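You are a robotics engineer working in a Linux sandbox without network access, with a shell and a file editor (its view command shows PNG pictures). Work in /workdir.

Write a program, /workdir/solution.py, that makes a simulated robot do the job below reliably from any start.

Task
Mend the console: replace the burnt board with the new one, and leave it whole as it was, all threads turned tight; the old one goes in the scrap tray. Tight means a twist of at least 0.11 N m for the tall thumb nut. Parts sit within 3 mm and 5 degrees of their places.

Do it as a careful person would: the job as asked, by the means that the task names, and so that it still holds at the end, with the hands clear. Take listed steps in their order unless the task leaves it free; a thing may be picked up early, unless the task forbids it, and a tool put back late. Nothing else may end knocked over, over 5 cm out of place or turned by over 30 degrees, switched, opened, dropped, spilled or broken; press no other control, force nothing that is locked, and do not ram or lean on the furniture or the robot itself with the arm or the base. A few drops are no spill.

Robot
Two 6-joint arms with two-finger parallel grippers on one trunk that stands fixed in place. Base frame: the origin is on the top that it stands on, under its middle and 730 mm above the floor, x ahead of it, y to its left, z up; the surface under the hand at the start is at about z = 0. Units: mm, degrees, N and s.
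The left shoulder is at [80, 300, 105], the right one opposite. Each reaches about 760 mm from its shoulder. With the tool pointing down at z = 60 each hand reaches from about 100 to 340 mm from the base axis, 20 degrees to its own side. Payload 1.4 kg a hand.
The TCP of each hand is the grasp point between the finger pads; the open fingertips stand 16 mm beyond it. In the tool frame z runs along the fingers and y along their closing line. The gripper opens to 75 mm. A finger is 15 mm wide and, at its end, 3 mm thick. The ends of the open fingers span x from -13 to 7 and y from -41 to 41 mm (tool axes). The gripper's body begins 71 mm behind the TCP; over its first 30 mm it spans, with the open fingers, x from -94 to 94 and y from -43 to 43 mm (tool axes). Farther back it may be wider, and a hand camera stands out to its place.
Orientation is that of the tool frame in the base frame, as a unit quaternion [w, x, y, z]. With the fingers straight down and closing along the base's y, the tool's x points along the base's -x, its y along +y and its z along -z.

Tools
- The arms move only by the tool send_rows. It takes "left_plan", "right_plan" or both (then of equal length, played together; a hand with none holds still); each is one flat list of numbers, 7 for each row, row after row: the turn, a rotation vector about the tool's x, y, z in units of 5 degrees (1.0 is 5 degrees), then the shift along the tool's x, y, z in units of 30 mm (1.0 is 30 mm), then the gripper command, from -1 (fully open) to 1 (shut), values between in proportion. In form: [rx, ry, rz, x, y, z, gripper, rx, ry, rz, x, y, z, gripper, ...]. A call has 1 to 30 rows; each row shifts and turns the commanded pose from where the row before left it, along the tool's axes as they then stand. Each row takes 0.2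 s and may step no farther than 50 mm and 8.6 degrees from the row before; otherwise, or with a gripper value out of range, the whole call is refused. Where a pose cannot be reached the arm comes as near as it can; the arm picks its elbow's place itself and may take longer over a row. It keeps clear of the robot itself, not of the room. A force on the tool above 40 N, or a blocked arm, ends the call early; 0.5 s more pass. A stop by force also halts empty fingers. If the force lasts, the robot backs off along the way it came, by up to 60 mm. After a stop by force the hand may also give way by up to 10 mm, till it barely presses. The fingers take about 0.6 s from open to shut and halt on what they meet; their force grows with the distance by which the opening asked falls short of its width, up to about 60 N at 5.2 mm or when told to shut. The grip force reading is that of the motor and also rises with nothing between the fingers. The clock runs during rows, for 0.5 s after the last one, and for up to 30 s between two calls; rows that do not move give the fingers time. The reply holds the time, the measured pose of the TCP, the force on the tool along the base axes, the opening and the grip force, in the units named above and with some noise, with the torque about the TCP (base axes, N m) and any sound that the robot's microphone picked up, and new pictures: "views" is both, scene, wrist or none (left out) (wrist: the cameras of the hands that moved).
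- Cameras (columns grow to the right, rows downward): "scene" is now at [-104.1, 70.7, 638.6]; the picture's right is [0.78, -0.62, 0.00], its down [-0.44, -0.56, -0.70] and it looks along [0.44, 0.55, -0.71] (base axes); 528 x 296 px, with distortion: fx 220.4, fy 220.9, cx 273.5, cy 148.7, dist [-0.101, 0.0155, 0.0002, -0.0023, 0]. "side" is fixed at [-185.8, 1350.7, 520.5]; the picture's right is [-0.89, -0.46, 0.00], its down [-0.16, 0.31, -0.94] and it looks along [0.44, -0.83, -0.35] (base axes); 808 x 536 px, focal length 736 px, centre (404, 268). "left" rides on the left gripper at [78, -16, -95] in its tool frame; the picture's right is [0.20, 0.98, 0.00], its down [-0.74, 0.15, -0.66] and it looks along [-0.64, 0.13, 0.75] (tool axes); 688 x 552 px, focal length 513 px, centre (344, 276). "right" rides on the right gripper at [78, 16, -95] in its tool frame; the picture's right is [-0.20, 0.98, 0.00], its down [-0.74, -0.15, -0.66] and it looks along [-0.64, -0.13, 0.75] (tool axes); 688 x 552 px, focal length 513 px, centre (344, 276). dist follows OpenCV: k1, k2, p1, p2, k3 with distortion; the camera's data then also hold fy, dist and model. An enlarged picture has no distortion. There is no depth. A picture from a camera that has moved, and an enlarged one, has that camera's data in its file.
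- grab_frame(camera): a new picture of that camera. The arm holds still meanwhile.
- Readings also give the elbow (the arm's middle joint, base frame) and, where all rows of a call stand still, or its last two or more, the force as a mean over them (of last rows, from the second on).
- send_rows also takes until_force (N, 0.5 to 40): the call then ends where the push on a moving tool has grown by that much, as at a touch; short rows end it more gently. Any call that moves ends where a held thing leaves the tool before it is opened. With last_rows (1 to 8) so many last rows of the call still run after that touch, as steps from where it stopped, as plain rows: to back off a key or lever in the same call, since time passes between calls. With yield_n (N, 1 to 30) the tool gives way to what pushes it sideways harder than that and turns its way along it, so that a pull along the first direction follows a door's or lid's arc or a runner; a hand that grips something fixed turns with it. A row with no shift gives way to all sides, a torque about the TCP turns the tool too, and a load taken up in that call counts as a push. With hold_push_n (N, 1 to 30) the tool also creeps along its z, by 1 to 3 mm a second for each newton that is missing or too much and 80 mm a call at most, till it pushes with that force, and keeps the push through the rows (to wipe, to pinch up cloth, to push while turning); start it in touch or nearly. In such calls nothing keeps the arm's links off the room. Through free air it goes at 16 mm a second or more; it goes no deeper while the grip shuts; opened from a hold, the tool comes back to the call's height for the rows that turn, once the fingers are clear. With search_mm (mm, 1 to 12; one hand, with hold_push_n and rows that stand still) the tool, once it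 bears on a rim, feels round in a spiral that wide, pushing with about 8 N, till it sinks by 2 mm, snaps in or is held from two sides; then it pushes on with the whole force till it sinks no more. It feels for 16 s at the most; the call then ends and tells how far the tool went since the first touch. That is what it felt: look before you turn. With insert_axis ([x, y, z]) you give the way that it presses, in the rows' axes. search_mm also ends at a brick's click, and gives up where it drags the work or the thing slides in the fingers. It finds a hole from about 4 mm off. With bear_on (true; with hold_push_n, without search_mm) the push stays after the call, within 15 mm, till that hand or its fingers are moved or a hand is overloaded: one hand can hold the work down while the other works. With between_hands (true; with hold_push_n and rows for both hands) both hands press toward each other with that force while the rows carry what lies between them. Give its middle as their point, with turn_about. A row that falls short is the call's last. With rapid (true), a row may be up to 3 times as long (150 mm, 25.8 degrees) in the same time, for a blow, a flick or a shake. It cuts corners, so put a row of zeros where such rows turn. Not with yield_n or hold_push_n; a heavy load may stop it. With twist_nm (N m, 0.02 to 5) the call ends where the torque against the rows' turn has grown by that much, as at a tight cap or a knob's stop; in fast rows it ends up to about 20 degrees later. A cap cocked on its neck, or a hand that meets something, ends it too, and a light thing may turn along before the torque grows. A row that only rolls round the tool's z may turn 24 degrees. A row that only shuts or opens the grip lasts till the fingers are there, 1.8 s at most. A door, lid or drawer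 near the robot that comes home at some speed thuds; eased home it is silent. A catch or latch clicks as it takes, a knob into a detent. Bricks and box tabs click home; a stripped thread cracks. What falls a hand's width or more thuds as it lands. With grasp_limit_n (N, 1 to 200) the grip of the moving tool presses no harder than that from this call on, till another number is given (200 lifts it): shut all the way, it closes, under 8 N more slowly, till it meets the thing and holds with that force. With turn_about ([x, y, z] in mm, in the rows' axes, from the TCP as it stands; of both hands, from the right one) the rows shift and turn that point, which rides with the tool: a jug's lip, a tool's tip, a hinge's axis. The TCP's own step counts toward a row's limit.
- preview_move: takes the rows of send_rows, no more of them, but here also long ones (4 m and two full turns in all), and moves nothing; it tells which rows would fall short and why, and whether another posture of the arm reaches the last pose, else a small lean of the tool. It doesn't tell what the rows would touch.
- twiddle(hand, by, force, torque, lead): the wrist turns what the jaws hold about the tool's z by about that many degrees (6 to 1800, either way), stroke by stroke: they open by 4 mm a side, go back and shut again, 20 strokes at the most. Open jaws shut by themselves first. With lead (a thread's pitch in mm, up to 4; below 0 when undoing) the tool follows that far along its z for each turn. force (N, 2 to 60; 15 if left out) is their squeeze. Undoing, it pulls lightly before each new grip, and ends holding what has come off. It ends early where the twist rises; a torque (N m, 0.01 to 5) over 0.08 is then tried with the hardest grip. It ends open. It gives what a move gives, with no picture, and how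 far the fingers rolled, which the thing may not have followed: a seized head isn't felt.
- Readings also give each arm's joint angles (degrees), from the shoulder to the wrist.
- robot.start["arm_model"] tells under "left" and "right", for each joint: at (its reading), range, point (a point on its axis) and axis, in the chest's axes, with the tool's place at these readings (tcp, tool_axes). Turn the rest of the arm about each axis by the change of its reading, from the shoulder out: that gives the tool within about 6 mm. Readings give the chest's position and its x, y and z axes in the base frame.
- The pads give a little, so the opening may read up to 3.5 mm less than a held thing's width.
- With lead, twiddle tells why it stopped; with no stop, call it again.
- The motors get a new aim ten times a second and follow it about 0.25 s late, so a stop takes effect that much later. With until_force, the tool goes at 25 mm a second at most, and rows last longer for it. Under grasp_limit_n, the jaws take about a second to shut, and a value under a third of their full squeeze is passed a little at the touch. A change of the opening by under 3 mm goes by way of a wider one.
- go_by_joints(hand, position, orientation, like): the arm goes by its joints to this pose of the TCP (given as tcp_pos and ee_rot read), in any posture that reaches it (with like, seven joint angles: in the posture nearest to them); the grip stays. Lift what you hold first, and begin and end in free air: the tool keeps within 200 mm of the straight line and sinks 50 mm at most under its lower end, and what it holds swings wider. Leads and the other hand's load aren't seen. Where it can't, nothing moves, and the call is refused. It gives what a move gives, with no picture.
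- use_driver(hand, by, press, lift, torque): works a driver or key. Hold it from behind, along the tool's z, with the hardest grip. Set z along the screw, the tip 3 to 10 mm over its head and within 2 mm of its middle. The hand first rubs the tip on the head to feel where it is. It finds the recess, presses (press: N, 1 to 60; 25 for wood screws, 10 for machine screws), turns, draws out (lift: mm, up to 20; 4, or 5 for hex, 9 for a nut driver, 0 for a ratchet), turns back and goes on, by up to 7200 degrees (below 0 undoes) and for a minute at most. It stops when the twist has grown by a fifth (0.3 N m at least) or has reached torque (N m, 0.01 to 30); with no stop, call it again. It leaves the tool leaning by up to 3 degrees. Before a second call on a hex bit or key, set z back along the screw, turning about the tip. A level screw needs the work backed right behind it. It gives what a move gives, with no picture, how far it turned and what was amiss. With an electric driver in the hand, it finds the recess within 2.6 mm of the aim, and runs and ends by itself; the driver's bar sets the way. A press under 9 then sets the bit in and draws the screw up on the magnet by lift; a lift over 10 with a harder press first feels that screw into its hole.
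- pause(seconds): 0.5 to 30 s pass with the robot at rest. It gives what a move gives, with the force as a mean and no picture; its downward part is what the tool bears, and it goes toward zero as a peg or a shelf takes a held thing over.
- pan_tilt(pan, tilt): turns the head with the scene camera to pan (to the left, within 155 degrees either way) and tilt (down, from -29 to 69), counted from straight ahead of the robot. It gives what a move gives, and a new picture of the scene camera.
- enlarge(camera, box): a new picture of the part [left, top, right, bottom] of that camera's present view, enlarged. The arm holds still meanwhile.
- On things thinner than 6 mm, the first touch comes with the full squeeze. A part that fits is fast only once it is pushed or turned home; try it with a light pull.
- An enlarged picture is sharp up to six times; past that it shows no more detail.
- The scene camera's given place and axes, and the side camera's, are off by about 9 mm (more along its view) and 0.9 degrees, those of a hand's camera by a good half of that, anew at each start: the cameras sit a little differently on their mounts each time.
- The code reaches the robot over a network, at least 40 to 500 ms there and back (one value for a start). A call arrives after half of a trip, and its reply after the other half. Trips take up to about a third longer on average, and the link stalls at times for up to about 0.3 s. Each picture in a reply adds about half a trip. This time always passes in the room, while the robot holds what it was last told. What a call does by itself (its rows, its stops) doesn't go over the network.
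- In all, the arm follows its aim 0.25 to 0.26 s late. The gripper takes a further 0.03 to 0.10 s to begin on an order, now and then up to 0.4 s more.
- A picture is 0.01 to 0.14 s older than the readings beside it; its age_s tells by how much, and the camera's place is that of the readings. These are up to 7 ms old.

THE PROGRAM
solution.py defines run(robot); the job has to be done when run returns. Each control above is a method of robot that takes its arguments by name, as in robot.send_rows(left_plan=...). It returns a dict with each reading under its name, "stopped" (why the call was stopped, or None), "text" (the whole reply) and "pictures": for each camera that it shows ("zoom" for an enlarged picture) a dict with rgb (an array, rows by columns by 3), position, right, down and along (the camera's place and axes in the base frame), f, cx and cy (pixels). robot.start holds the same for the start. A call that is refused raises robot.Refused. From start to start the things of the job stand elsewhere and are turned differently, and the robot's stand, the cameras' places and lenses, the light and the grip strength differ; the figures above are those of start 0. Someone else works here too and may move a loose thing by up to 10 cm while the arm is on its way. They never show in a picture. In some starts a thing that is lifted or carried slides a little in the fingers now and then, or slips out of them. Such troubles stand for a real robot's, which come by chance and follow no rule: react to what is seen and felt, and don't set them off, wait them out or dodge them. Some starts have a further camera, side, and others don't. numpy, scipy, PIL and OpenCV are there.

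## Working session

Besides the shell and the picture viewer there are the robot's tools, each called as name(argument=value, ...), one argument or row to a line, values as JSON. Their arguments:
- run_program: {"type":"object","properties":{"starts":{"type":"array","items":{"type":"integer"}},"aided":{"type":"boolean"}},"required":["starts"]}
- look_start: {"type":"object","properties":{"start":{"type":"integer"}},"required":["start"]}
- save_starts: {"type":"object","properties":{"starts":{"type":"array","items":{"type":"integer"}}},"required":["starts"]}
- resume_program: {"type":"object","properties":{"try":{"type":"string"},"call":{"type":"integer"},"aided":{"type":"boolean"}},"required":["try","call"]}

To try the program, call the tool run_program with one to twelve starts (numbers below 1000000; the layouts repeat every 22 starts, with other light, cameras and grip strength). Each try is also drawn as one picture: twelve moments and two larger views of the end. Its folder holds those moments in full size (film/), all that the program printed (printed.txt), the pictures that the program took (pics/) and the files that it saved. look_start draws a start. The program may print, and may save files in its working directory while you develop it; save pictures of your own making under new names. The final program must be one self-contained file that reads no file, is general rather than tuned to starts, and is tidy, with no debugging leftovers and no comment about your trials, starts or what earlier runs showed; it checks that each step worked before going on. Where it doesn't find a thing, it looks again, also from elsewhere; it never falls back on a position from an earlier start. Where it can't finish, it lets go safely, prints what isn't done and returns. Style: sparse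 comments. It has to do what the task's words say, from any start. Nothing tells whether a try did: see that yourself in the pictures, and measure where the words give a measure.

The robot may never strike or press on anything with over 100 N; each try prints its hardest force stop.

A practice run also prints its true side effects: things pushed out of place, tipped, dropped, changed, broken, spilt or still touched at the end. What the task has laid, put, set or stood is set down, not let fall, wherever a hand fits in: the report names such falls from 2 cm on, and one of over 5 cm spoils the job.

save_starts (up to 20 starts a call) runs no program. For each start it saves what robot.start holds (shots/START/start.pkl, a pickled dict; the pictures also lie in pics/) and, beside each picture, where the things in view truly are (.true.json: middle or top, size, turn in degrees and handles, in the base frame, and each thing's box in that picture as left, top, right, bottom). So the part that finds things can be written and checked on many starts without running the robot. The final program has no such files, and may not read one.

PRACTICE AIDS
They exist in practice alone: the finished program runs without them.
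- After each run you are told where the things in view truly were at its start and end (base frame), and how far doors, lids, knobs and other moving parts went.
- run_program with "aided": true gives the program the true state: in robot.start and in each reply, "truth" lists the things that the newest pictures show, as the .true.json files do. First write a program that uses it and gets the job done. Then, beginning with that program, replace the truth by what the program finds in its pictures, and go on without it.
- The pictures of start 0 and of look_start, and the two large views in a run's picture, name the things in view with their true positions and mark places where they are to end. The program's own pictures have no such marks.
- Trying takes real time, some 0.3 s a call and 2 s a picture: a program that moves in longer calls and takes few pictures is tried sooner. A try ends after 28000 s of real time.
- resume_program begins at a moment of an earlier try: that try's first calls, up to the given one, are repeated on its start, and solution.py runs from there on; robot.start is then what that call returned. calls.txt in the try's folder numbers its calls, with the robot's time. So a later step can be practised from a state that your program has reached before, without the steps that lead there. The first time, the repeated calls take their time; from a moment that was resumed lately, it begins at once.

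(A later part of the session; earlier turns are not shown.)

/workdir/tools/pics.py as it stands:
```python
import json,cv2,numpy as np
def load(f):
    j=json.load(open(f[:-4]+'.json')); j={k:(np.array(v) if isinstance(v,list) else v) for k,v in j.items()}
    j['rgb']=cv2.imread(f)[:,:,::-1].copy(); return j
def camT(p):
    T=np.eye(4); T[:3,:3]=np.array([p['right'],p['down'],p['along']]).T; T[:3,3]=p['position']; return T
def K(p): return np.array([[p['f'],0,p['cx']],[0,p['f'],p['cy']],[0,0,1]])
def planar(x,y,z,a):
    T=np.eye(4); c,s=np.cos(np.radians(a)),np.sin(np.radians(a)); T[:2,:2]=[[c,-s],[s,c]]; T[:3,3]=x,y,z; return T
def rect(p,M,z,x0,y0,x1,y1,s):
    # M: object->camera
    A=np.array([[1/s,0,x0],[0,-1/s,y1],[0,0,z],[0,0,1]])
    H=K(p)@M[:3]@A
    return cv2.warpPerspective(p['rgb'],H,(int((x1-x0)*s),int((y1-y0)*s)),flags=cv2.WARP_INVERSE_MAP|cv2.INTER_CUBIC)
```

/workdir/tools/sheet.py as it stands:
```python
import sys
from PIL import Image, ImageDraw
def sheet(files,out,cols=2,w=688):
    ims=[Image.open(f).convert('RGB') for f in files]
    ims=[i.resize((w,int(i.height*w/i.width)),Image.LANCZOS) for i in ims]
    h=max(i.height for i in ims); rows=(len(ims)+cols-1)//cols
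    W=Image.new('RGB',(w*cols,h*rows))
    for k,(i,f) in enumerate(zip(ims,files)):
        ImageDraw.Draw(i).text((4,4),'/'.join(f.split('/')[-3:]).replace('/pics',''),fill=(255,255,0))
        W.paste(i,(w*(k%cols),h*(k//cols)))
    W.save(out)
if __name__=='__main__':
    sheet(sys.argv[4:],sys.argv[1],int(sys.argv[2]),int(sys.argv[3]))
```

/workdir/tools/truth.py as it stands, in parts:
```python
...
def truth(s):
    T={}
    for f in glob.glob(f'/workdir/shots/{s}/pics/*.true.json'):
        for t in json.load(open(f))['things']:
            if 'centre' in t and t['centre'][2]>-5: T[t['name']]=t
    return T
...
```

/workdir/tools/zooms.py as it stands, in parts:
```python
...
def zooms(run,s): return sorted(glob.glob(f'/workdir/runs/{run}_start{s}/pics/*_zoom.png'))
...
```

```bash
cd /workdir && cat src/50_bench.py src/60_job.py tools/hooks.py tools/build.sh
```

```text
# The work place

MAT_TOP = 6.0
CELLS = np.arange(-60, 561, 5.0), np.arange(-340, 801, 5.0)
LOOK_SPREAD = np.array([8, 8, 4, 1, 1, 5.0])
HAND_SPREAD = np.array([2, 1, 2, 1.5, 4, 1.5])


class Thing:
    """hold: where the TCP goes; width and squeeze: of the grip; seat: its place in the console's base."""

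    def __init__(self, name, shape, hold=None, width=0, squeeze=200, seat=None):
        self.name, self.shape, self.hold, self.width, self.squeeze = name, shape, hold, width, squeeze
        self.seat = None if seat is None else at(*seat)
        self.pose, self.seated, self.spot = None, False, None
        self.radius = norm(shape.corners[:, :2], axis=1).max()
        self.height = shape.corners[:, 2].max()

    def grasp(self, flip):
        return at(*self.hold, flip) @ DOWN


class Bench:
    """Knows where the things are, and finds, picks up and sets down any of them."""

    def __init__(self, robot):
        self.robot, self.head = robot, np.array(robot.start['pictures']['scene']['position'])
        self.left, self.right = Arm(robot, 'left'), Arm(robot, 'right')
        self.base = Thing('console', base_shape())
        self.shell = Thing('top shell', shell_shape(), (0, 24, 40), 31.5, seat=(0, 0, 24))
        self.cartridge = Thing('cartridge', cartridge_shape(), (0, 0, 68), 13.5, 40, (0, 24, 12))
        self.nut = Thing('thumb nut', nut_shape(), (0, 0, 29.5), 18.2, 30, (-18, -28, 15.6))
        self.old = Thing('burnt board', board_shape(True), (-16, -4.15, 23), 20, 40, (-38, -28, 14))
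        self.new = Thing('new board', board_shape(False), (-16, -4.15, 23), 20, 40, (-38, -28, 14))
        self.tray = Thing('scrap tray', tray_shape())
        self.things = [self.base, self.shell, self.cartridge, self.nut, self.old, self.new, self.tray]
        for thing in (self.base, self.shell, self.cartridge, self.nut, self.old):
            thing.seated = True
        self.base.seat = np.eye(4)
        self.grounds = {name: np.zeros([len(c) for c in CELLS], bool) for name in ('mat', 'wood')}

    def move(self, thing, pose):
        thing.pose = pose
        for part in self.things:
            if thing.seated and part.seated:
                part.pose = pose @ inv(thing.seat) @ part.seat

    def placed(self, view, thing, pose=None):
        """The thing, and what is joined to it, as seen from a camera."""
        pose = inv(view.pose) @ (thing.pose if pose is None else pose)
        inside = (self.nut, self.old, self.new) if self.shell.seated else ()
        mates = [t for t in self.things if thing.seated and t.seated and t is not thing and t not in inside]
        return [(thing.shape, pose)] + [(t.shape, pose @ inv(thing.seat) @ t.seat) for t in mates]

    def landmark(self, thing):
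        if not thing.seated:
            return thing
        return self.shell if self.shell.seated else self.base

    def glance(self, x, y):
        """An enlarged view of the scene camera round a point, which also tells where the bench is bare."""
        dx, dy, dz = np.array([x, y, 0]) - self.head
        pan, tilt = np.degrees(np.arctan2(dy, dx)), min(np.degrees(np.arctan2(-dz, np.hypot(dx, dy))), 68)
        whole = self.robot.pan_tilt(pan=float(pan), tilt=float(tilt))['pictures']['scene']
        self.head, (height, width) = np.array(whole['position']), whole['rgb'].shape[:2]
        box = [int(0.26 * width), int(0.26 * height), int(0.74 * width), int(0.74 * height)]
        view = View(self.robot.enlarge(camera='scene', box=box)['pictures']['zoom'])
        number, shown = view.place(view.project(apply(inv(view.pose), lattice(*CELLS, [3.0]))))
        for name, seen in self.grounds.items():
            seen |= (shown & (view.blurred(name, 3).ravel()[number] > 0.5)).reshape(seen.shape)
        return view

    def spot_in(self, view, thing):
        """The likeliest pose of a thing in a view of the scene camera, and its score."""
        z = MAT_TOP + (thing.seat[2, 3] if thing.seated else 0)
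        middle = apply(view.pose, [0, 0, (z - view.pose[2, 3]) / view.pose[2, 2]])
        placed, best = self.placed(view, thing, at(*middle)), (None, 0)
        for start in sweep(view, placed, 400, 180, 5):
            pose, score = fit_colours(view, along_with(placed, start), np.array([8, 8, 0.1, 0.1, 0.1, 8]))
            pose = level(view.pose @ pose)
            if score > best[1] and pose[0, 3] < 530:
                best = pose, score
        return best

    def search(self, things, points):
        """Looks from the head, also with the left arm swung to either side, until each thing is seen well."""
        best = {thing: (None, 0.5) for thing in things}
        for bearing in (None, -80, 60):
            if bearing is not None:
                self.travel(self.left, self.left.around(250, bearing, 150))
            for point in points:
                view = self.glance(*point)
                for thing in things:
                    best[thing] = max(best[thing], self.spot_in(view, thing), key=lambda found: found[1])
            if all(score > 0.6 for _, score in best.values()):
                break
        for thing, (pose, _) in best.items():
            if pose is None:
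                raise Trouble(f'the {thing.name} is nowhere to be seen')
            self.move(thing, pose)

    def see(self, arm, thing, view=None, reach=0):
        """Fits a thing that stands level in a view of the hand; tells how far it was from where it was expected."""
        view = view or arm.look()
        if arm.held:
            view.hide(arm.held.shape, inv(arm.mount) @ arm.in_hand)
        spread = LOOK_SPREAD.copy()
        spread[3:5] = 0.2 if thing in (self.nut, self.tray) else arm.bend_doubt
        pose, share = locate(view, self.placed(view, thing), spread, reach)
        if pose is None or tilt_of(view.pose @ pose) > 1 + 3 * arm.bend_doubt:
            return None
        if share > 0.7 and spread[3] > 0.2:
            arm.level_by(view.pose @ pose)
            arm.bend_doubt = 0.8
        before = thing.pose
        self.move(thing, level(arm.tool @ arm.mount @ pose))
        return norm(gap_between(before, thing.pose)[[0, 1, 5]])

    def see_held(self, arm, view):
        thing = arm.held
        pose, _ = locate(view, [(thing.shape, inv(arm.mount) @ arm.in_hand)], HAND_SPREAD)
        if pose is not None:
            arm.in_hand = arm.mount @ pose
        return pose is not None

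    def travel(self, arm, goal):
        """Up, across above everything near the way, and down."""
        start = arm.tool
        if norm(gap_between(start, goal)[[0, 1, 5]]) < 30:
            return arm.go(goal, step=15)
        way = np.array([arm.fk(q)[:2, 3] for q in np.linspace(arm.q, arm.posture(goal), 15)])
        below, radius, top = 16, 60, 50
        if arm.held:
            below, radius = apply(arm.in_hand, arm.held.shape.corners)[:, 2].max(), max(60, arm.held.radius)
        for thing in self.things:
            if thing is not arm.held and thing.pose is not None:
                if norm(way - thing.pose[:2, 3], axis=1).min() < radius + thing.radius + 60:
                    top = max(top, thing.pose[2, 3] + thing.height)
        height = max(top + below + 14, start[2, 3], goal[2, 3])
        arm.go(raised(start, height - start[2, 3]), raised(goal, height - goal[2, 3]), goal)

    def find(self, arm, thing, above):
        """Brings the hand to above(), which depends on the thing's pose, until it sees the thing where it expects it."""
        mark, searches = self.landmark(thing), 0
        for _ in range(8):
            self.travel(arm, above())
            moved = self.see(arm, mark, reach=120 * (mark.radius < 90))
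            if moved is not None and moved < 12:
                return
            if moved is None:
                searches += 1
                if searches > 2:
                    break
                self.search([mark], [mark.pose[:2, 3]])
        raise Trouble(f'the hand does not find the {mark.name}')

    def free_spot(self, thing, near, suits):
        """A bare place on the mat or the table with room round it, for which suits(pose) holds."""
        taken = np.zeros_like(self.grounds['mat'])
        cells = lattice(*CELLS, [0.0])
        for other in self.things:
            for pose in (other.pose, other.spot):
                if other is not thing and pose is not None:
                    extent = abs(other.shape.corners[:, :2]).max(0) + 25
                    taken |= (abs(apply(inv(pose), cells)[:, :2]) < extent).all(1).reshape(taken.shape)
        half = np.maximum(abs(thing.shape.corners[:, :2]).max(0), 20)
        outline = lattice(*(np.linspace(-h, h, 7) for h in half), [0.0])
        spots, options = cells[((cells % 20) == 0).all(1)], []
        for name, z in (('mat', MAT_TOP), ('wood', 0)):
            bare = cv2.morphologyEx(np.uint8(self.grounds[name]), cv2.MORPH_CLOSE, np.ones((3, 3)))
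            room = 5 * distance_transform_edt(np.pad(bare & ~taken, 1))[1:-1, 1:-1]
            for yaw in range(0, 360, 30):
                index = ((spots[:, None] + apply(at(yaw=yaw), outline) - cells[0]) / 5).round().astype(int)
                margin = room[tuple(index[..., k].clip(0, room.shape[k] - 1) for k in (0, 1))].min(1)
                score = np.minimum(margin, 50) - 0.05 * norm(spots[:, :2] - near[:2, 3], axis=1) - 15 * (name == 'wood')
                score -= 0.03 * abs(wrap(yaw - yaw_of(near)))
                options += [(s, (*p[:2], z, yaw)) for s, p, m in zip(score, spots, margin) if m > 15]
        for _, spot in sorted(options, reverse=True):
            if suits(at(*spot)):
                return at(*spot)
        raise Trouble(f'there is no room for the {thing.name}')

    def reaches(self, arm, T, lift=25):
        radius, bearing = arm.polar(T)
        if not 150 < radius < 500 or abs(bearing) > 110 or abs(wrap(yaw_of(T @ DOWN) - bearing)) > 112:
            return False
        return arm.miss(raised(T, lift)) < 1

    def best_flip(self, arm, thing, pose):
        bearing = arm.polar(pose @ thing.grasp(0))[1]
        return 0 if abs(wrap(yaw_of(pose) - bearing)) < 90 else 180

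    def take(self, arm, thing, flip, hover=35):
        """Closes the fingers on a thing, which is still where it was."""
        def grasp():
            return thing.pose @ thing.grasp(flip)
        for _ in range(3):
            arm.opening = 75 if thing.height > 30 else 50
            self.find(arm, thing, lambda: raised(grasp(), hover))
            arm.opening = thing.width + 20
            arm.go(raised(grasp(), 14), step=8)
            arm.settle(raised(grasp(), 14), 1.5)
            moved = self.see(arm, self.landmark(thing))
            if moved is None or moved > 6:
                arm.go(raised(arm.tool, hover - 14))
                continue
            arm.go(grasp(), step=4)
            arm.settle(grasp(), 0.8, 3)
            arm.grip(0, thing.squeeze)
            if abs(arm.gap - thing.width) < 3:
                arm.held, arm.in_hand = thing, inv(arm.tool) @ thing.pose
                return
            arm.grip(thing.width + 20)
            arm.go(raised(arm.tool, hover), step=8)
        raise Trouble(f'the fingers do not get hold of the {thing.name}')

    def lift(self, arm, height):
        """Draws the held thing straight up, pulling harder step by step if it sticks."""
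        thing, start = arm.held, arm.tool
        for pull in (8, 16, 24, 32, 42):
            arm.go(raised(start, min(pull, height + pull - 8)), step=4, learn=0)
            if arm.tool[2, 3] - start[2, 3] > 5:
                break
        else:
            raise Trouble(f'the {thing.name} does not come loose')
        thing.seated = False
        arm.go(raised(start, height), step=5)

    def release(self, arm, rise=30):
        thing = arm.held
        thing.pose = thing.pose if thing.seated else level(arm.tool @ arm.in_hand)
        arm.relax()
        arm.grip(thing.width + 16)
        arm.held = thing.spot = None
        arm.go(raised(arm.tool, rise), step=8)

    def set_down(self, arm, pose):
        thing = arm.held
        self.travel(arm, raised(pose @ inv(arm.in_hand), 25))
        self.see_held(arm, arm.look())
        goal = pose @ inv(arm.in_hand)
        arm.go(raised(goal, 8), step=6)
        if arm.touch(goal, 15) is None:
            raise Trouble(f'nothing bears the {thing.name}')
        self.release(arm)
        self.see(arm, thing)


# The job

class Repair(Bench):
    def survey(self):
        self.left.home()
        self.search([self.shell, self.new, self.tray], [(300, 20), (300, 420)])
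        self.glance(120, 120)

    def reserve(self, thing, flip):
        thing.spot = self.free_spot(thing, thing.pose, lambda pose: self.reaches(self.left, pose @ thing.grasp(flip), 60))

    def set_aside(self, thing, height):
        arm = self.left
        flip = self.best_flip(arm, thing, thing.pose)
        if thing.spot is None:
            self.reserve(thing, flip)
        self.take(arm, thing, flip, 42)
        self.lift(arm, height)
        self.set_down(arm, thing.spot)

    def stroke(self, centre, first, last, rise=0.0, rapid=False, **options):
        arm = self.left
        count = int(abs(last - first) / (18 if rapid else 6.5)) + 1
        bearing = arm.polar(centre)[1]
        path = [arm.posture(at(*centre[:3, 3], bearing + first + share * (last - first)) @ at(z=share * rise) @ DOWN)
                for share in np.arange(1, count + 1) / count]
        arm.follow(path, learn=0.5 * rapid, rapid=rapid, **options)

    def over_nut(self, centre, roll, height=0):
        return at(*centre[:3, 3] + height * UP, self.left.polar(centre)[1] + roll) @ DOWN

    def unscrew(self):
        arm, nut = self.left, self.nut
        self.take(arm, nut, wrap(arm.polar(nut.pose)[1] - 90 - yaw_of(nut.pose)))
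        for _ in range(20):
            centre = arm.tool
            self.stroke(centre, -90, -70, rest=2)
            self.stroke(centre, -70, 90, rest=2)
            if -arm.push(-7) > 4:
                break
            arm.relax()
            centre = arm.tool
            arm.grip(40)
            self.stroke(raised(centre, 6), 90, -90, rapid=True)
            arm.settle(self.over_nut(centre, -90))
            arm.grip(0)
        else:
            raise Trouble('the thumb nut does not come off')
        nut.pose = arm.tool @ arm.in_hand
        self.lift(arm, 25)
        self.set_down(arm, self.free_spot(nut, nut.pose, lambda pose: self.reaches(arm, pose @ inv(arm.in_hand), 60)))

    def scrap(self):
        arm, old = self.left, self.old
        self.take(arm, old, self.best_flip(arm, old, old.pose))
        self.lift(arm, 35)

        def spot():
            return at(*self.tray.pose[:3, 3] + 4 * UP, arm.polar(self.tray.pose)[1] - yaw_of(inv(arm.in_hand) @ DOWN))
        self.find(arm, self.tray, lambda: raised(spot() @ inv(arm.in_hand), 80))
        self.set_down(arm, spot())

    def peek(self):
        arm = self.left
        for flip in (0, 90, 180, 270):
            T = self.base.pose @ at(-40, -28, 62, flip) @ DOWN @ at(-15)
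            if self.reaches(arm, T, 0):
                self.travel(arm, T)
                self.see(arm, self.base)

    def steps(self):
        return [
            ('find the parts', self.survey),
            ('plan', lambda: self.reserve(self.shell, self.best_flip(self.left, self.shell, self.shell.pose))),
            ('take the cartridge out', lambda: self.set_aside(self.cartridge, 55)),
            ('take the top shell off', lambda: self.set_aside(self.shell, 25)),
            ('undo the thumb nut', self.unscrew),
            ('put the burnt board in the scrap tray', self.scrap),
            ('peek', self.peek),
        ]


def run(robot):
    steps = Repair(robot).steps()
    for number, (_, step) in enumerate(steps):
        try:
            step()
        except Trouble as trouble:
            print(f'Stopped: {trouble}. Not done: {", ".join(name for name, _ in steps[number:])}.')
            return


# ---- dev hooks
import pickle, sys, os, traceback
np.set_printoptions(precision=1, suppress=True, linewidth=220)
CALLS=[0]; NOW=[0.0]; LOG=[]; SHOT=[0]
def say(*a): print(f'{NOW[0]:6.1f} c{CALLS[0]}',*a,file=open('log.txt','a'))
class Spy:
    def __init__(s,robot): s.__dict__['r']=robot
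    def __getattr__(s,k):
        f=getattr(s.r,k)
        if k in('start','Refused'): return f
        def g(**kw):
            try: r=f(**kw)
            except Exception as e: say('EXC',k,e); raise
            CALLS[0]+=1; NOW[0]=r.get('t',NOW[0])
            odd={a:v for a,v in r.items() if not(a.startswith(('left_','right_','chest','head','left joints','right joints')) or a in('t','text','truth','pictures')) and v}
            if odd: say('  !',k,odd)
            return r
        return g
def wrapm(cls,name,show):
    f=getattr(cls,name)
    def g(self,*a,**k):
        r=f(self,*a,**k); show(self,r,*a,**k); return r
    setattr(cls,name,g)
def P(T): return None if T is None else np.r_[T[:3,3],yaw_of(T)]
def TP(T): return np.r_[T[:3,3],yaw_of(T@DOWN),(T@DOWN)[:2,2]*57.3]
_follow=Arm.follow
def follow(self,path,**k):
    _follow(self,path,**k); e=gap_between(self.fk(path[-1]),self.reading)
    LOG.append(dict(t=NOW[0],call=CALLS[0],aim=self.aim.copy(),q=self.q.copy(),goal=path[-1],force=self.force,torque=self.torque,gap=self.gap,tool=self.tool,leads=self.leads.copy()))
    say('    mv',sys._getframe(1).f_code.co_name,len(path),TP(self.tool),'err',e,'F',self.force,'M',self.torque,'gap',self.gap)
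Arm.follow=follow
wrapm(Arm,'grip',lambda s,r,*a,**k:say('   grip',a,s.gap,TP(s.tool)))
wrapm(Arm,'touch',lambda s,r,*a,**k:say('   touch',r))
wrapm(Arm,'home',lambda s,r:say(' mount',untwist(inv(twist(np.array(MOUNTS[s.hand])))@s.mount)))
def draw(view,placed,tag):
    im=(255*(view.rgb/255.)**.7).astype(np.uint8).copy(); shape,pose=placed[0]
    idx,ac,st=visible_edges(view,placed)
    if len(idx):
        px=view.project(apply(pose,shape.points[idx])); o,w=find_edges(view,px,ac,st,3); ok=((abs(o)<1.3)&(w>0)).any(1)
        for p,k in zip(px,ok): cv2.circle(im,tuple(np.round(p*8).astype(int).tolist()),7,(0,255,0) if k else (255,0,255),-1,cv2.LINE_AA,3)
    cv2.putText(im,tag,(5,im.shape[0]-10),0,.7,(255,255,0),2); os.makedirs('fit',exist_ok=True)
    cv2.imwrite(f'fit/{SHOT[0]:03d}.jpg',im[:,:,::-1]); SHOT[0]+=1
JOB=[None]
def nm(shape): return next((t.name for t in JOB[0].things if t.shape is shape),'?')
_locate=locate
def locate(view,placed,spread,reach=0):
    pose,share=_locate(view,placed,spread,reach); n=nm(placed[0][0])
    say(f'  fit#{SHOT[0]}',n,'NONE' if pose is None else f'{share:.2f} {untwist(inv(placed[0][1])@pose)}')
    os.makedirs('fit',exist_ok=True)
    pickle.dump(dict(jpg=cv2.imencode('.png',view.rgb)[1],f=view.f,centre=view.centre,pose=view.pose,hidden=np.packbits(view.hidden),placed=[(nm(s),p) for s,p in placed],spread=spread,reach=reach,found=pose,share=share,call=CALLS[0]),open(f'fit/{SHOT[0]:03d}.pkl','wb'))
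    draw(view,placed if pose is None else along_with(placed,pose),f'{SHOT[0]} c{CALLS[0]} {n} '+('NONE' if pose is None else f'{share:.2f}'))
    return pose,share
def _spot(s,r,view,thing):
    say('  spot',thing.name,P(r[0]),round(r[1],2))
wrapm(Bench,'spot_in',_spot)
wrapm(Bench,'see',lambda s,r,arm,thing,*a,**k:say('  see',thing.name,P(thing.pose),None if r is None else round(r,1),'bend',arm.bend[:2]))
wrapm(Bench,'free_spot',lambda s,r,thing,*a:say(' spot for',thing.name,P(r)))
_steps=Repair.steps
def steps(self):
    JOB[0]=self; out=[]
    for k,(name,f) in enumerate(_steps(self)):
        def g(k=k,name=name,f=f):
            say('STEP',k,name); save(self,k)
            try: f()
            finally: pickle.dump(LOG,open('log.pkl','wb'))
        if FIRST<=k<=LAST: out.append((name,g))
    return out
Repair.steps=steps
def save(job,k):
    arms={a.hand:{x:(v.name if isinstance(v,Thing) else v) for x,v in a.__dict__.items() if x!='robot'} for a in (job.left,job.right)}
    th={t.name:{x:v for x,v in t.__dict__.items() if x in('pose','seated','spot')} for t in job.things}
    rest={x:v for x,v in job.__dict__.items() if not isinstance(v,(Arm,Thing,Spy)) and x!='things'}
    pickle.dump((arms,th,rest,CALLS[0],{x:job.robot.start[x] for x in job.robot.start if x!='truth'}),open(f'state{k}.pkl','wb'))
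_run=run
def run(robot):
    spy=Spy(robot)
    if STATE:
        arms,th,rest,CALLS[0],st=pickle.load(open(STATE,'rb')); spy.__dict__['start']=st; _init=Repair.__init__
        def init(job,r):
            _init(job,r); job.__dict__.update(rest)
            for t in job.things: t.__dict__.update(th[t.name])
            for a in (job.left,job.right):
                a.__dict__.update(arms[a.hand]); a.held=next((t for t in job.things if t.name==a.held),None)
        Repair.__init__=init
    _run(spy); say('END')
#!/bin/bash
# build.sh final | dev [first last statefile]
cd /workdir; cat src/*.py > solution.py
if [ "$1" != final ]; then cat tools/hooks.py >> solution.py; echo "FIRST,LAST,STATE=${2:-0},${3:-99},'${4:+/workdir/runs/$4/state$2.pkl}'" >> solution.py; fi
python3 -m py_compile solution.py
```

```bash
cd /workdir && cat tools/dev.py tools/zooms.py tools/truth.py; ls runs | tail -20; ls runs/015_start5; cat runs/015_start5/log.txt; ls shots | head -50
```

```text
import sys,os,pickle,glob,json
sys.path.insert(0,'/workdir/tools')
for f in sorted(glob.glob('/workdir/src/*.py')): exec(compile(open(f).read(),f,'exec'))
from pics import load,rect
np.set_printoptions(precision=2,suppress=True,linewidth=200)
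def overlay(view,shape,pose,others=(),g=.7,im=None,s=1):
    if im is None: im=cv2.resize((255*(view.rgb/255.)**g).astype(np.uint8),None,fx=s,fy=s,interpolation=cv2.INTER_CUBIC)
    idx,ac,st=visible_edges(view,[(shape,pose),*others])
    if len(idx):
      px=view.project(apply(pose,shape.points[idx])); o,w=find_edges(view,px,ac,st,3); ok=((abs(o)<1.3)&(w>0)).any(1)
      for p,k in zip(px,ok): cv2.circle(im,tuple(np.round(((p+.5)*s-.5)*8).astype(int).tolist()),8,(0,255,0) if k else (255,0,255),-1,cv2.LINE_AA,3)
    return im
def grid(ims,cols,out='/workdir/view/a.png',w=None):
    if w: ims=[cv2.resize(i,(w,int(i.shape[0]*w/i.shape[1])),interpolation=cv2.INTER_AREA) for i in ims]
    h=max(i.shape[0] for i in ims); w=max(i.shape[1] for i in ims); W=np.zeros((h*((len(ims)+cols-1)//cols),w*cols,3),np.uint8)
    for k,i in enumerate(ims): W[h*(k//cols):h*(k//cols)+i.shape[0],w*(k%cols):w*(k%cols)+i.shape[1]]=i
    cv2.imwrite(out,W[:,:,::-1])
def fit_params(build,par,free,views,poses,spread,others=None,reaches=(6,4,3,2),psig=3.,extra=None,group=None,backdrop='mat',keep=None,quiet=False,spacing=2.):
    """Joint edge fit of shape parameters and poses. build(par,i)->solids; group[i]=pose index of view i"""
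    par=dict(par); p0=dict(par); poses=list(poses); P0=list(poses); n=len(poses); m=len(free)
    if group is None: group=list(range(n))
    if extra is None: extra=[0]*len(views)
    for reach in reaches:
        H=np.zeros((m+6*n,m+6*n)); g=np.zeros(m+6*n); tot=[]; cache={}
        for i,v in enumerate(views):
            if extra[i] not in cache:
                S=Shape(build(par,extra[i]),spacing); dS=[]
                for k in free:
                    so=build(dict(par,**{k:par[k]+.01}),extra[i]); D=[]
                    for a,b in zip(S.solids,so):
                        for (a0,a1),(b0,b1) in zip(a.edges,b.edges):
                            L=norm(a1-a0)
                            if L>.05:
                                q=max(1,round(L/spacing)); t=(np.arange(q)[:,None]+.5)/q; D.append(((b0-a0)*(1-t)+(b1-a1)*t)/.01)
                    dS.append(np.concatenate(D))
                cache[extra[i]]=S,(np.stack(dS,2) if m else np.zeros((len(S.points),3,0)))
            S,dS=cache[extra[i]]; gi=group[i]; P=poses[gi]
            idx,ac,st=visible_edges(v,[(S,P),*(others(i,P) if others else ())])
            if keep is not None: k=keep(S.points[idx]); idx,ac,st=idx[k],ac[k],st[k]
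            if len(idx)<5: tot.append(0); continue
            pts=S.points[idx]; o,w=find_edges(v,v.project(apply(P,pts)),ac,st,reach)
            W=w/(1+(o/(.5*reach))**2)**2; pk=np.arange(len(idx)),W.argmax(1); o=o[pk]; W=W[pk]; tot.append(((abs(o)<1)&(W>0)).mean())
            J=np.einsum('nk,nkj->nj',ac,pixel_jacobian(v,P,pts)); Jp=np.einsum('nj,njk->nk',J[:,:3],dS[idx])
            A=np.c_[Jp,J]; ii=np.r_[:m,m+6*gi:m+6*gi+6]
            H[np.ix_(ii,ii)]+=A.T*W@A; g[ii]+=A.T*W@o
        for gi in range(n):
            ii=np.arange(m+6*gi,m+6*gi+6); k=1/np.square(spread,dtype=float); H[ii,ii]+=k; g[ii]-=k*untwist(inv(P0[gi])@poses[gi])
        H[range(m),range(m)]+=1/psig**2; g[:m]-=np.array([par[k]-p0[k] for k in free])/psig**2
        x=np.linalg.solve(H,g)
        for j,k in enumerate(free): par[k]+=x[j]
        poses=[P@twist(x[m+6*i:m+6*i+6]) for i,P in enumerate(poses)]
    sd=np.sqrt(np.diag(inv(H)))
    if not quiet: print(', '.join(f'{k}={par[k]:.2f}({sd[j]:.2f})' for j,k in enumerate(free))); print('share',np.array(tot))
    return par,poses
def logs(run):
    """picture file -> log entry (matched by content)"""
    L=pickle.load(open(f'/workdir/runs/{run}/log.pkl','rb')); out={}
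    for f in sorted(glob.glob(f'/workdir/runs/{run}/pics/*_left.png')+glob.glob(f'/workdir/runs/{run}/pics/*_right.png')):
        p=load(f); c=f.split('_')[-1][:-4]
        for l in L:
            if c in l.get('pictures',{}) and np.array_equal(l['pictures'][c]['rgb'][:20],p['rgb'][:20]): out[os.path.basename(f)[:-4]]=l
    return out
def mosaic(views,poses,z,x0,y0,x1,y1,s,g=.6,ticks=10,how='median'):
    A=np.array([[1/s,0,x0],[0,-1/s,y1],[0,0,z],[0,0,1]]); st=[]
    for v,M in zip(views,poses):
        H=np.array([[v.f,0,v.centre[0]],[0,v.f,v.centre[1]],[0,0,1]])@M[:3]@A; sz=(int((x1-x0)*s),int((y1-y0)*s))
        im=cv2.warpPerspective(v.rgb,H,sz,flags=cv2.WARP_INVERSE_MAP|cv2.INTER_CUBIC).astype(np.float32)
        m=cv2.warpPerspective((~v.hidden).astype(np.uint8),H,sz,flags=cv2.WARP_INVERSE_MAP|cv2.INTER_NEAREST); im[m==0]=np.nan; st.append(im.astype(np.float16))
    import warnings; warnings.simplefilter('ignore')
    im=np.concatenate([np.nan_to_num((np.nanmedian if how=='median' else np.nanmean)(np.array([a[r:r+50] for a in st],np.float32),0)) for r in range(0,sz[1],50)]); im=(255*(im/255)**g).astype(np.uint8).copy()
    for x in range(int(np.ceil(x0/ticks)*ticks),int(x1),ticks): u=int((x-x0)*s); cv2.line(im,(u,0),(u,8),(255,255,0)); cv2.putText(im,str(x),(u-8,20),0,.35,(255,255,0))
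    for y in range(int(np.ceil(y0/ticks)*ticks),int(y1),ticks): u=int((y1-y)*s); cv2.line(im,(0,u),(8,u),(255,255,0)); cv2.putText(im,str(y),(10,u+4),0,.35,(255,255,0))
    return im
NOM={'left':twist(np.array([78.1,-16.4,-94.5,-34.31,-28.0,74.72])),'right':twist(np.array([78.1,16.4,-94.5,-29.46,-36.24,96.82]))}
MOUNTS={(k//2,['left','right'][k%2]):inv(p) for k,p in enumerate(pickle.load(open('/workdir/view/mounts.pkl','rb'))[1])}
def mask(v,gap,mount):
    m=np.zeros(v.hidden.shape,np.uint8); m[-60:]=1
    for s in finger_shape(gap).solids: cv2.fillConvexPoly(m,cv2.convexHull(v.project(apply(inv(mount),s.corners)).astype(np.int32)),1)
    v.hidden=cv2.dilate(m,np.ones((9,9)))>0; return v
def crop(f,x,y,w,s,g=.6,h=None):
    rgb=load(f)['rgb'] if isinstance(f,str) else f
    return cv2.resize((255*(rgb[y:y+(h or w),x:x+w]/255.)**g).astype(np.uint8),None,fx=s,fy=s,interpolation=cv2.INTER_CUBIC)
def colours(views,shapes,poses,acc=None):
    acc={} if acc is None else acc
    for v,S,P in zip(views,shapes,poses):
        px=np.stack(np.meshgrid(np.arange(0,v.size[0],3),np.arange(0,v.size[1],3)),-1); d,n,c,it,ow=cast(v.rays(px.reshape(-1,2)),[(S,P)])
        up=n@P[:3,2]; lab=np.where(it<0,-1,c*2+(up<.7)).reshape(px.shape[:2]).astype(np.float32)
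        ok=(cv2.erode(lab,np.ones((3,3)))==cv2.dilate(lab,np.ones((3,3))))&(lab>=0)&~v.hidden[::3,::3]
        for l in np.unique(lab[ok]).astype(int): acc.setdefault(NAMES[l//2]+['','|side'][l%2],[]).append(v.rgb[::3,::3][ok&(lab==l)])
    return acc
def report(acc):
    for k,a in sorted(acc.items()):
        a=np.concatenate(a); f=features(a); print(f'{k:14s}',len(a),np.median(a,0),'f',np.median(f,0),'10%',np.percentile(f,10,0),'90%',np.percentile(f,90,0))
exec(open('/workdir/tools/dev.py').read())
from truth import truth
def zooms(run,s): return sorted(glob.glob(f'/workdir/runs/{run}_start{s}/pics/*_zoom.png'))
def tp(s,name,z):
    t=truth(s%22)[name]; return at(*t['centre'][:2],z,t['yaw'])
import json,glob,pickle
def truth(s):
    T={}
    for f in glob.glob(f'/workdir/shots/{s}/pics/*.true.json'):
        for t in json.load(open(f))['things']:
            if 'centre' in t and t['centre'][2]>-5: T[t['name']]=t
    return T
def start(s): return pickle.load(open(f'/workdir/shots/{s}/start.pkl','rb'))
007_start0
008_start0
008_start4
009_start0
010_start4
011_start4
012_start26
012_start4
013_start26
013_start4
013_start48
014_start4
015_start0
015_start1
015_start12
015_start14
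015_start15
015_start20
015_start5
015_start9
calls.txt
film
film.png
log.pkl
pics
printed.txt
solution.py
state0.pkl
state1.pkl
0
1
10
11
12
13
14
15
16
17
18
19
2
20
21
3
4
5
6
7
8
9cat: runs/015_start5/log.txt: No such file or directory
```

View /workdir/start0/pics/000_scene.png

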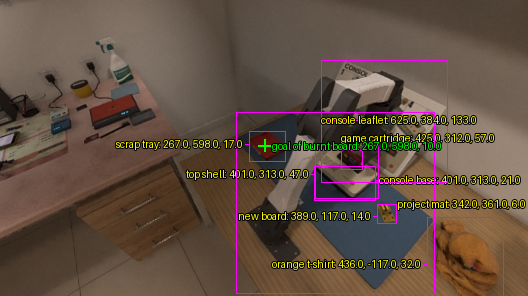

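View /workdir/start0/pics/000_side.png

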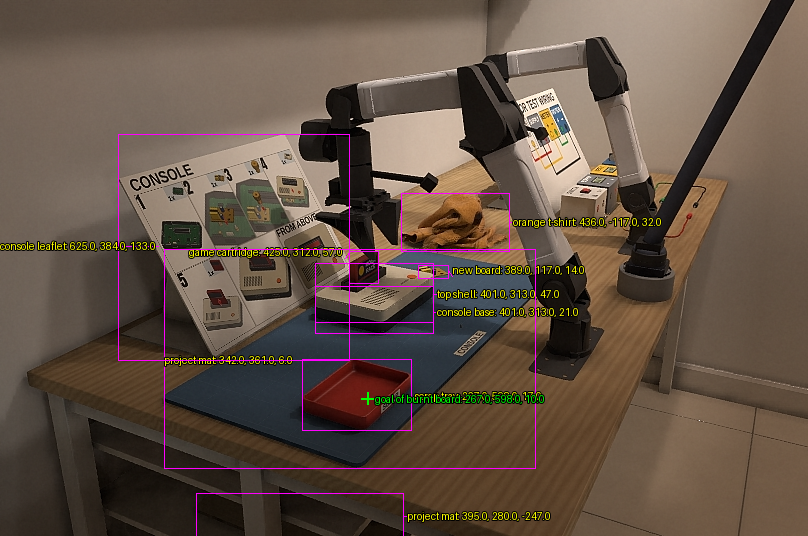

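```bash
cd /workdir && export OMP_NUM_THREADS=1 && cat > /tmp/l.py <<'E'
exec(open('/workdir/tools/zooms.py').read())
for s in range(22):
    T=truth(s); o=f'{s:2d}'
    for n in ('console base','new board','scrap tray','project mat','orange t-shirt'):
        t=T.get(n)
        if t is None: o+=' | --'; continue
        x,y=t['centre'][:2]; r=np.hypot(x-80,y-300); b=np.degrees(np.arctan2(y-300,x-80))
        o+=f" | {x:4.0f} {y:4.0f} {t['yaw']:5.0f}"+(f" r{r:3.0f} b{b:4.0f}" if n in('console base','new board','scrap tray') else '')
    print(o, [k for k in T if k not in('console base','new board','scrap tray','project mat','orange t-shirt','top shell','game cartridge','console leaflet')])
E
python3 /tmp/l.py; cat runs/015_start5/printed.txt | head -40
```

```text
   0.0 c0 STEP 0 find the parts
   1.0 c2  mount [-0.9 -1.7 -4.9 -0.2  0.1  0.6]
   3.8 c4   spot top shell [ 322.9  238.7   30.  -131.5] 0.74
   3.8 c4   spot new board [333.4 -96.3   6.  -47.2] 0.48
   3.8 c4   spot scrap tray [ 59.7  77.6   6.  -12.2] 0.48
   6.9 c6   spot top shell [ 320.   232.2   30.  -131.1] 0.71
   6.9 c6   spot new board [ 507.8  877.     6.  -105. ] 0.48
   6.9 c6   spot scrap tray [ 228.2  493.4    6.  -167.9] 0.77
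  12.1 c7   ! send_rows {"left joints allow a turn about the tool's z of": [120.0, -120.0]}
  12.1 c7     mv go 15 [101.7  54.5 149.1 -80.2   0.3   0. ] err [-1.7  0.6 -0.9 -0.   0.3 -0.2] F [ 0.2 -2.7  1.6] M 0.03 gap 74.9
  13.8 c9   spot top shell [412.5 -42.7  30.   36. ] 0.54
  13.8 c9   spot new board [117.1 -47.4   6.  164.6] 0.45
  13.8 c9   spot scrap tray None 0
  17.2 c11   spot top shell [392.4 807.7  30.  -23.3] 0.64
  17.2 c11   spot new board [ 86.  348.7   6.  -62.7] 0.47
  17.2 c11   spot scrap tray [109.8 267.1   6.  -53.9] 0.49
  23.9 c12   ! send_rows {"left joints allow a turn about the tool's z of": [120.0, -120.0]}
  23.9 c12     mv go 24 [181.2 520.4 150.5  59.1   1.2  -0.5] err [-3.8  3.8  0.5  0.5  1.2 -0.9] F [-1.2 -0.9 -0.8] M -0.02 gap 74.9
  25.6 c14   spot top shell [ 321.1  241.5   30.  -127.3] 0.71
  25.6 c14   spot new board [327.7 -94.3   6.   -4.9] 0.52
  25.6 c14   spot scrap tray [371.3 312.1   6.  -30.5] 0.49
  29.1 c16   spot top shell [ 325.6  236.8   30.  -133.1] 0.68
  29.1 c16   spot new board [ 71.9 354.9   6.  -62.3] 0.47
  29.1 c16   spot scrap tray [257.5 446.9   6.    1.5] 0.58
  32.3 c18 STEP 1 plan
Stopped: there is no room for the top shell. Not done: plan.
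  32.3 c18 ENDTraceback (most recent call last):
  File "/tmp/l.py", line 8, in <module>
    o+=f" | {x:4.0f} {y:4.0f} {t['yaw']:5.0f}"+(f" r{r:3.0f} b{b:4.0f}" if n in('console base','new board','scrap tray') else '')
                               ~^^^^^^^
KeyError: 'yaw'
```

```bash
cd /workdir && export OMP_NUM_THREADS=1 && sed -i "s/{t\['yaw'\]:5.0f}/{t.get('yaw',0):5.0f}/" /tmp/l.py && python3 /tmp/l.py; ls runs/015_start5/pics
```

```text
 0 |  401  313   -91 r321 b   2 |  389  117  -124 r359 b -31 |  267  598   -91 r352 b  58 |  342  361   -91 |  436 -117     0 []
 1 |  351  295  -132 r271 b  -1 |  444  133   -73 r400 b -25 |  312  520   107 r320 b  43 |  355  362   -89 |  436 -117     0 []
 2 |  411  226   -63 r339 b -13 |  302  -21   106 r390 b -55 |  285  505   -90 r290 b  45 |  365  270   -90 |  436 -217     0 []
 3 |  353  234   -72 r281 b -14 |  318  -76   -51 r445 b -58 |  269  498   -93 r274 b  46 |  338  260   -93 |  436 -217     0 []
 4 |  283  226  -123 r216 b -20 |  242  -22    22 r360 b -63 |  222  438  -174 r198 b  44 |  315  320   -90 |  386 -167     0 []
 5 |  333  244  -129 r259 b -12 |  343  -94    -5 r474 b -56 |  229  501   -91 r250 b  53 |  306  265   -91 |  386 -217     0 []
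 6 |  285  237   -75 r214 b -17 |  346 -129   -54 r505 b -58 |  220  443   -89 r200 b  46 |  306  210   -89 |  386 -267     0 []
 7 |  334  218   -86 r267 b -18 |  296  -82   165 r439 b -61 |  356  405    97 r295 b  21 |  365  270   -90 |  436 -217     0 []
 8 |  318  242   -79 r245 b -14 |  332  -22   -29 r409 b -52 |  220  448    78 r204 b  47 |  313  323   -90 |  386 -167     0 []
 9 |  399  325   -90 r320 b   4 |  333  -13   -30 r402 b -51 |  254  434   -88 r220 b  38 |  342  202   -88 |  436 -267     0 []
10 |  333  245   -52 r259 b -12 |  351  -13   -24 r414 b -49 |  235  505   -90 r257 b  53 |  315  270   -90 |  386 -217     0 []
11 |  364  353   -75 r289 b  11 |  236  167   156 r205 b -40 |  225  540   -89 r280 b  59 |  309  306   -89 |  386 -167     0 []
12 |  304  219  -100 r238 b -20 |  312 -113   -99 r474 b -61 |  285  405   -90 r230 b  27 |  365  170   -90 |  436 -317     0 []
13 |  414  278   -91 r335 b  -4 |  285  180    40 r238 b -30 |  277  492    37 r275 b  44 |  365  370   -90 |  436 -117     0 []
14 |  390  235  -114 r317 b -12 |  241  268   155 r164 b -11 |  257  467    79 r243 b  43 |  365  370   -90 |  436 -117     0 []
15 |  429  298   -86 r349 b  -0 |  259  167   -51 r223 b -37 |  261  324    74 r183 b   8 |  358  269   -89 |  436 -217     0 []
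16 |  374  215   -89 r306 b -16 |  412  -60  -163 r490 b -47 |  250  404   -91 r199 b  31 |  327  168   -91 |  435 -317     0 []
17 |  357  231  -128 r285 b -14 |  401  -15  -139 r450 b -44 |  275  493   -89 r274 b  45 |  358  259   -89 |  436 -217     0 []
18 |  333  278  -127 r254 b  -5 |  422   95   -53 r399 b -31 |  349  512    69 r342 b  38 |  365  370   -90 |  436 -117     0 []
19 |  402  251  -124 r326 b  -9 |  431   57  -146 r427 b -35 |  329  488   -26 r312 b  37 |  365  370   -90 |  436 -117     0 []
20 |  363  229   -88 r292 b -14 |  286 -108    85 r457 b -63 |  201  244   108 r133 b -25 |  310  211   -90 |  386 -267     0 []
21 |  409  293  -117 r329 b  -1 |  463  127  -116 r420 b -24 |  285  505   -90 r290 b  45 |  365  270   -90 |  436 -217     0 []
000_left.json
000_left.png
000_right.json
000_right.png
000_scene.json
000_scene.png
000_side.json
000_side.png
002_left.json
002_left.png
003_scene.json
003_scene.png
004_zoom.json
004_zoom.png
005_scene.json
005_scene.png
006_zoom.json
006_zoom.png
009_scene.json
009_scene.png
010_zoom.json
010_zoom.png
011_scene.json
011_scene.png
012_zoom.json
012_zoom.png
015_scene.json
015_scene.png
016_zoom.json
016_zoom.png
017_scene.json
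017_scene.png
018_zoom.json
018_zoom.png
019_scene.json
019_scene.png
020_zoom.json
020_zoom.png
```

```bash
cd /workdir && export OMP_NUM_THREADS=1 && python3 tools/sheet.py view/a.png 3 640 runs/015_start5/pics/*_zoom.png runs/015_start12/pics/*_zoom.png && ls runs/015_start12/pics/*zoom.png && python3 -c "
import json;print(json.load(open('/workdir/runs/015_start5/pics/004_zoom.json')))
from PIL import Image;print(Image.open('/workdir/runs/015_start5/pics/004_zoom.png').size)"
```

```text
runs/015_start12/pics/004_zoom.png
runs/015_start12/pics/006_zoom.png
runs/015_start12/pics/010_zoom.png
runs/015_start12/pics/012_zoom.png
runs/015_start12/pics/016_zoom.png
runs/015_start12/pics/018_zoom.png
{'position': [-84.6, -2.7, 619.9], 'right': [-0.0359, -0.9994, 0.0], 'down': [-0.8486, 0.0305, -0.5281], 'along': [0.5278, -0.019, -0.8492], 'f': 568.2, 'cx': 284.5, 'cy': 150.6, 'age_s': 0.096}
(528, 296)
```

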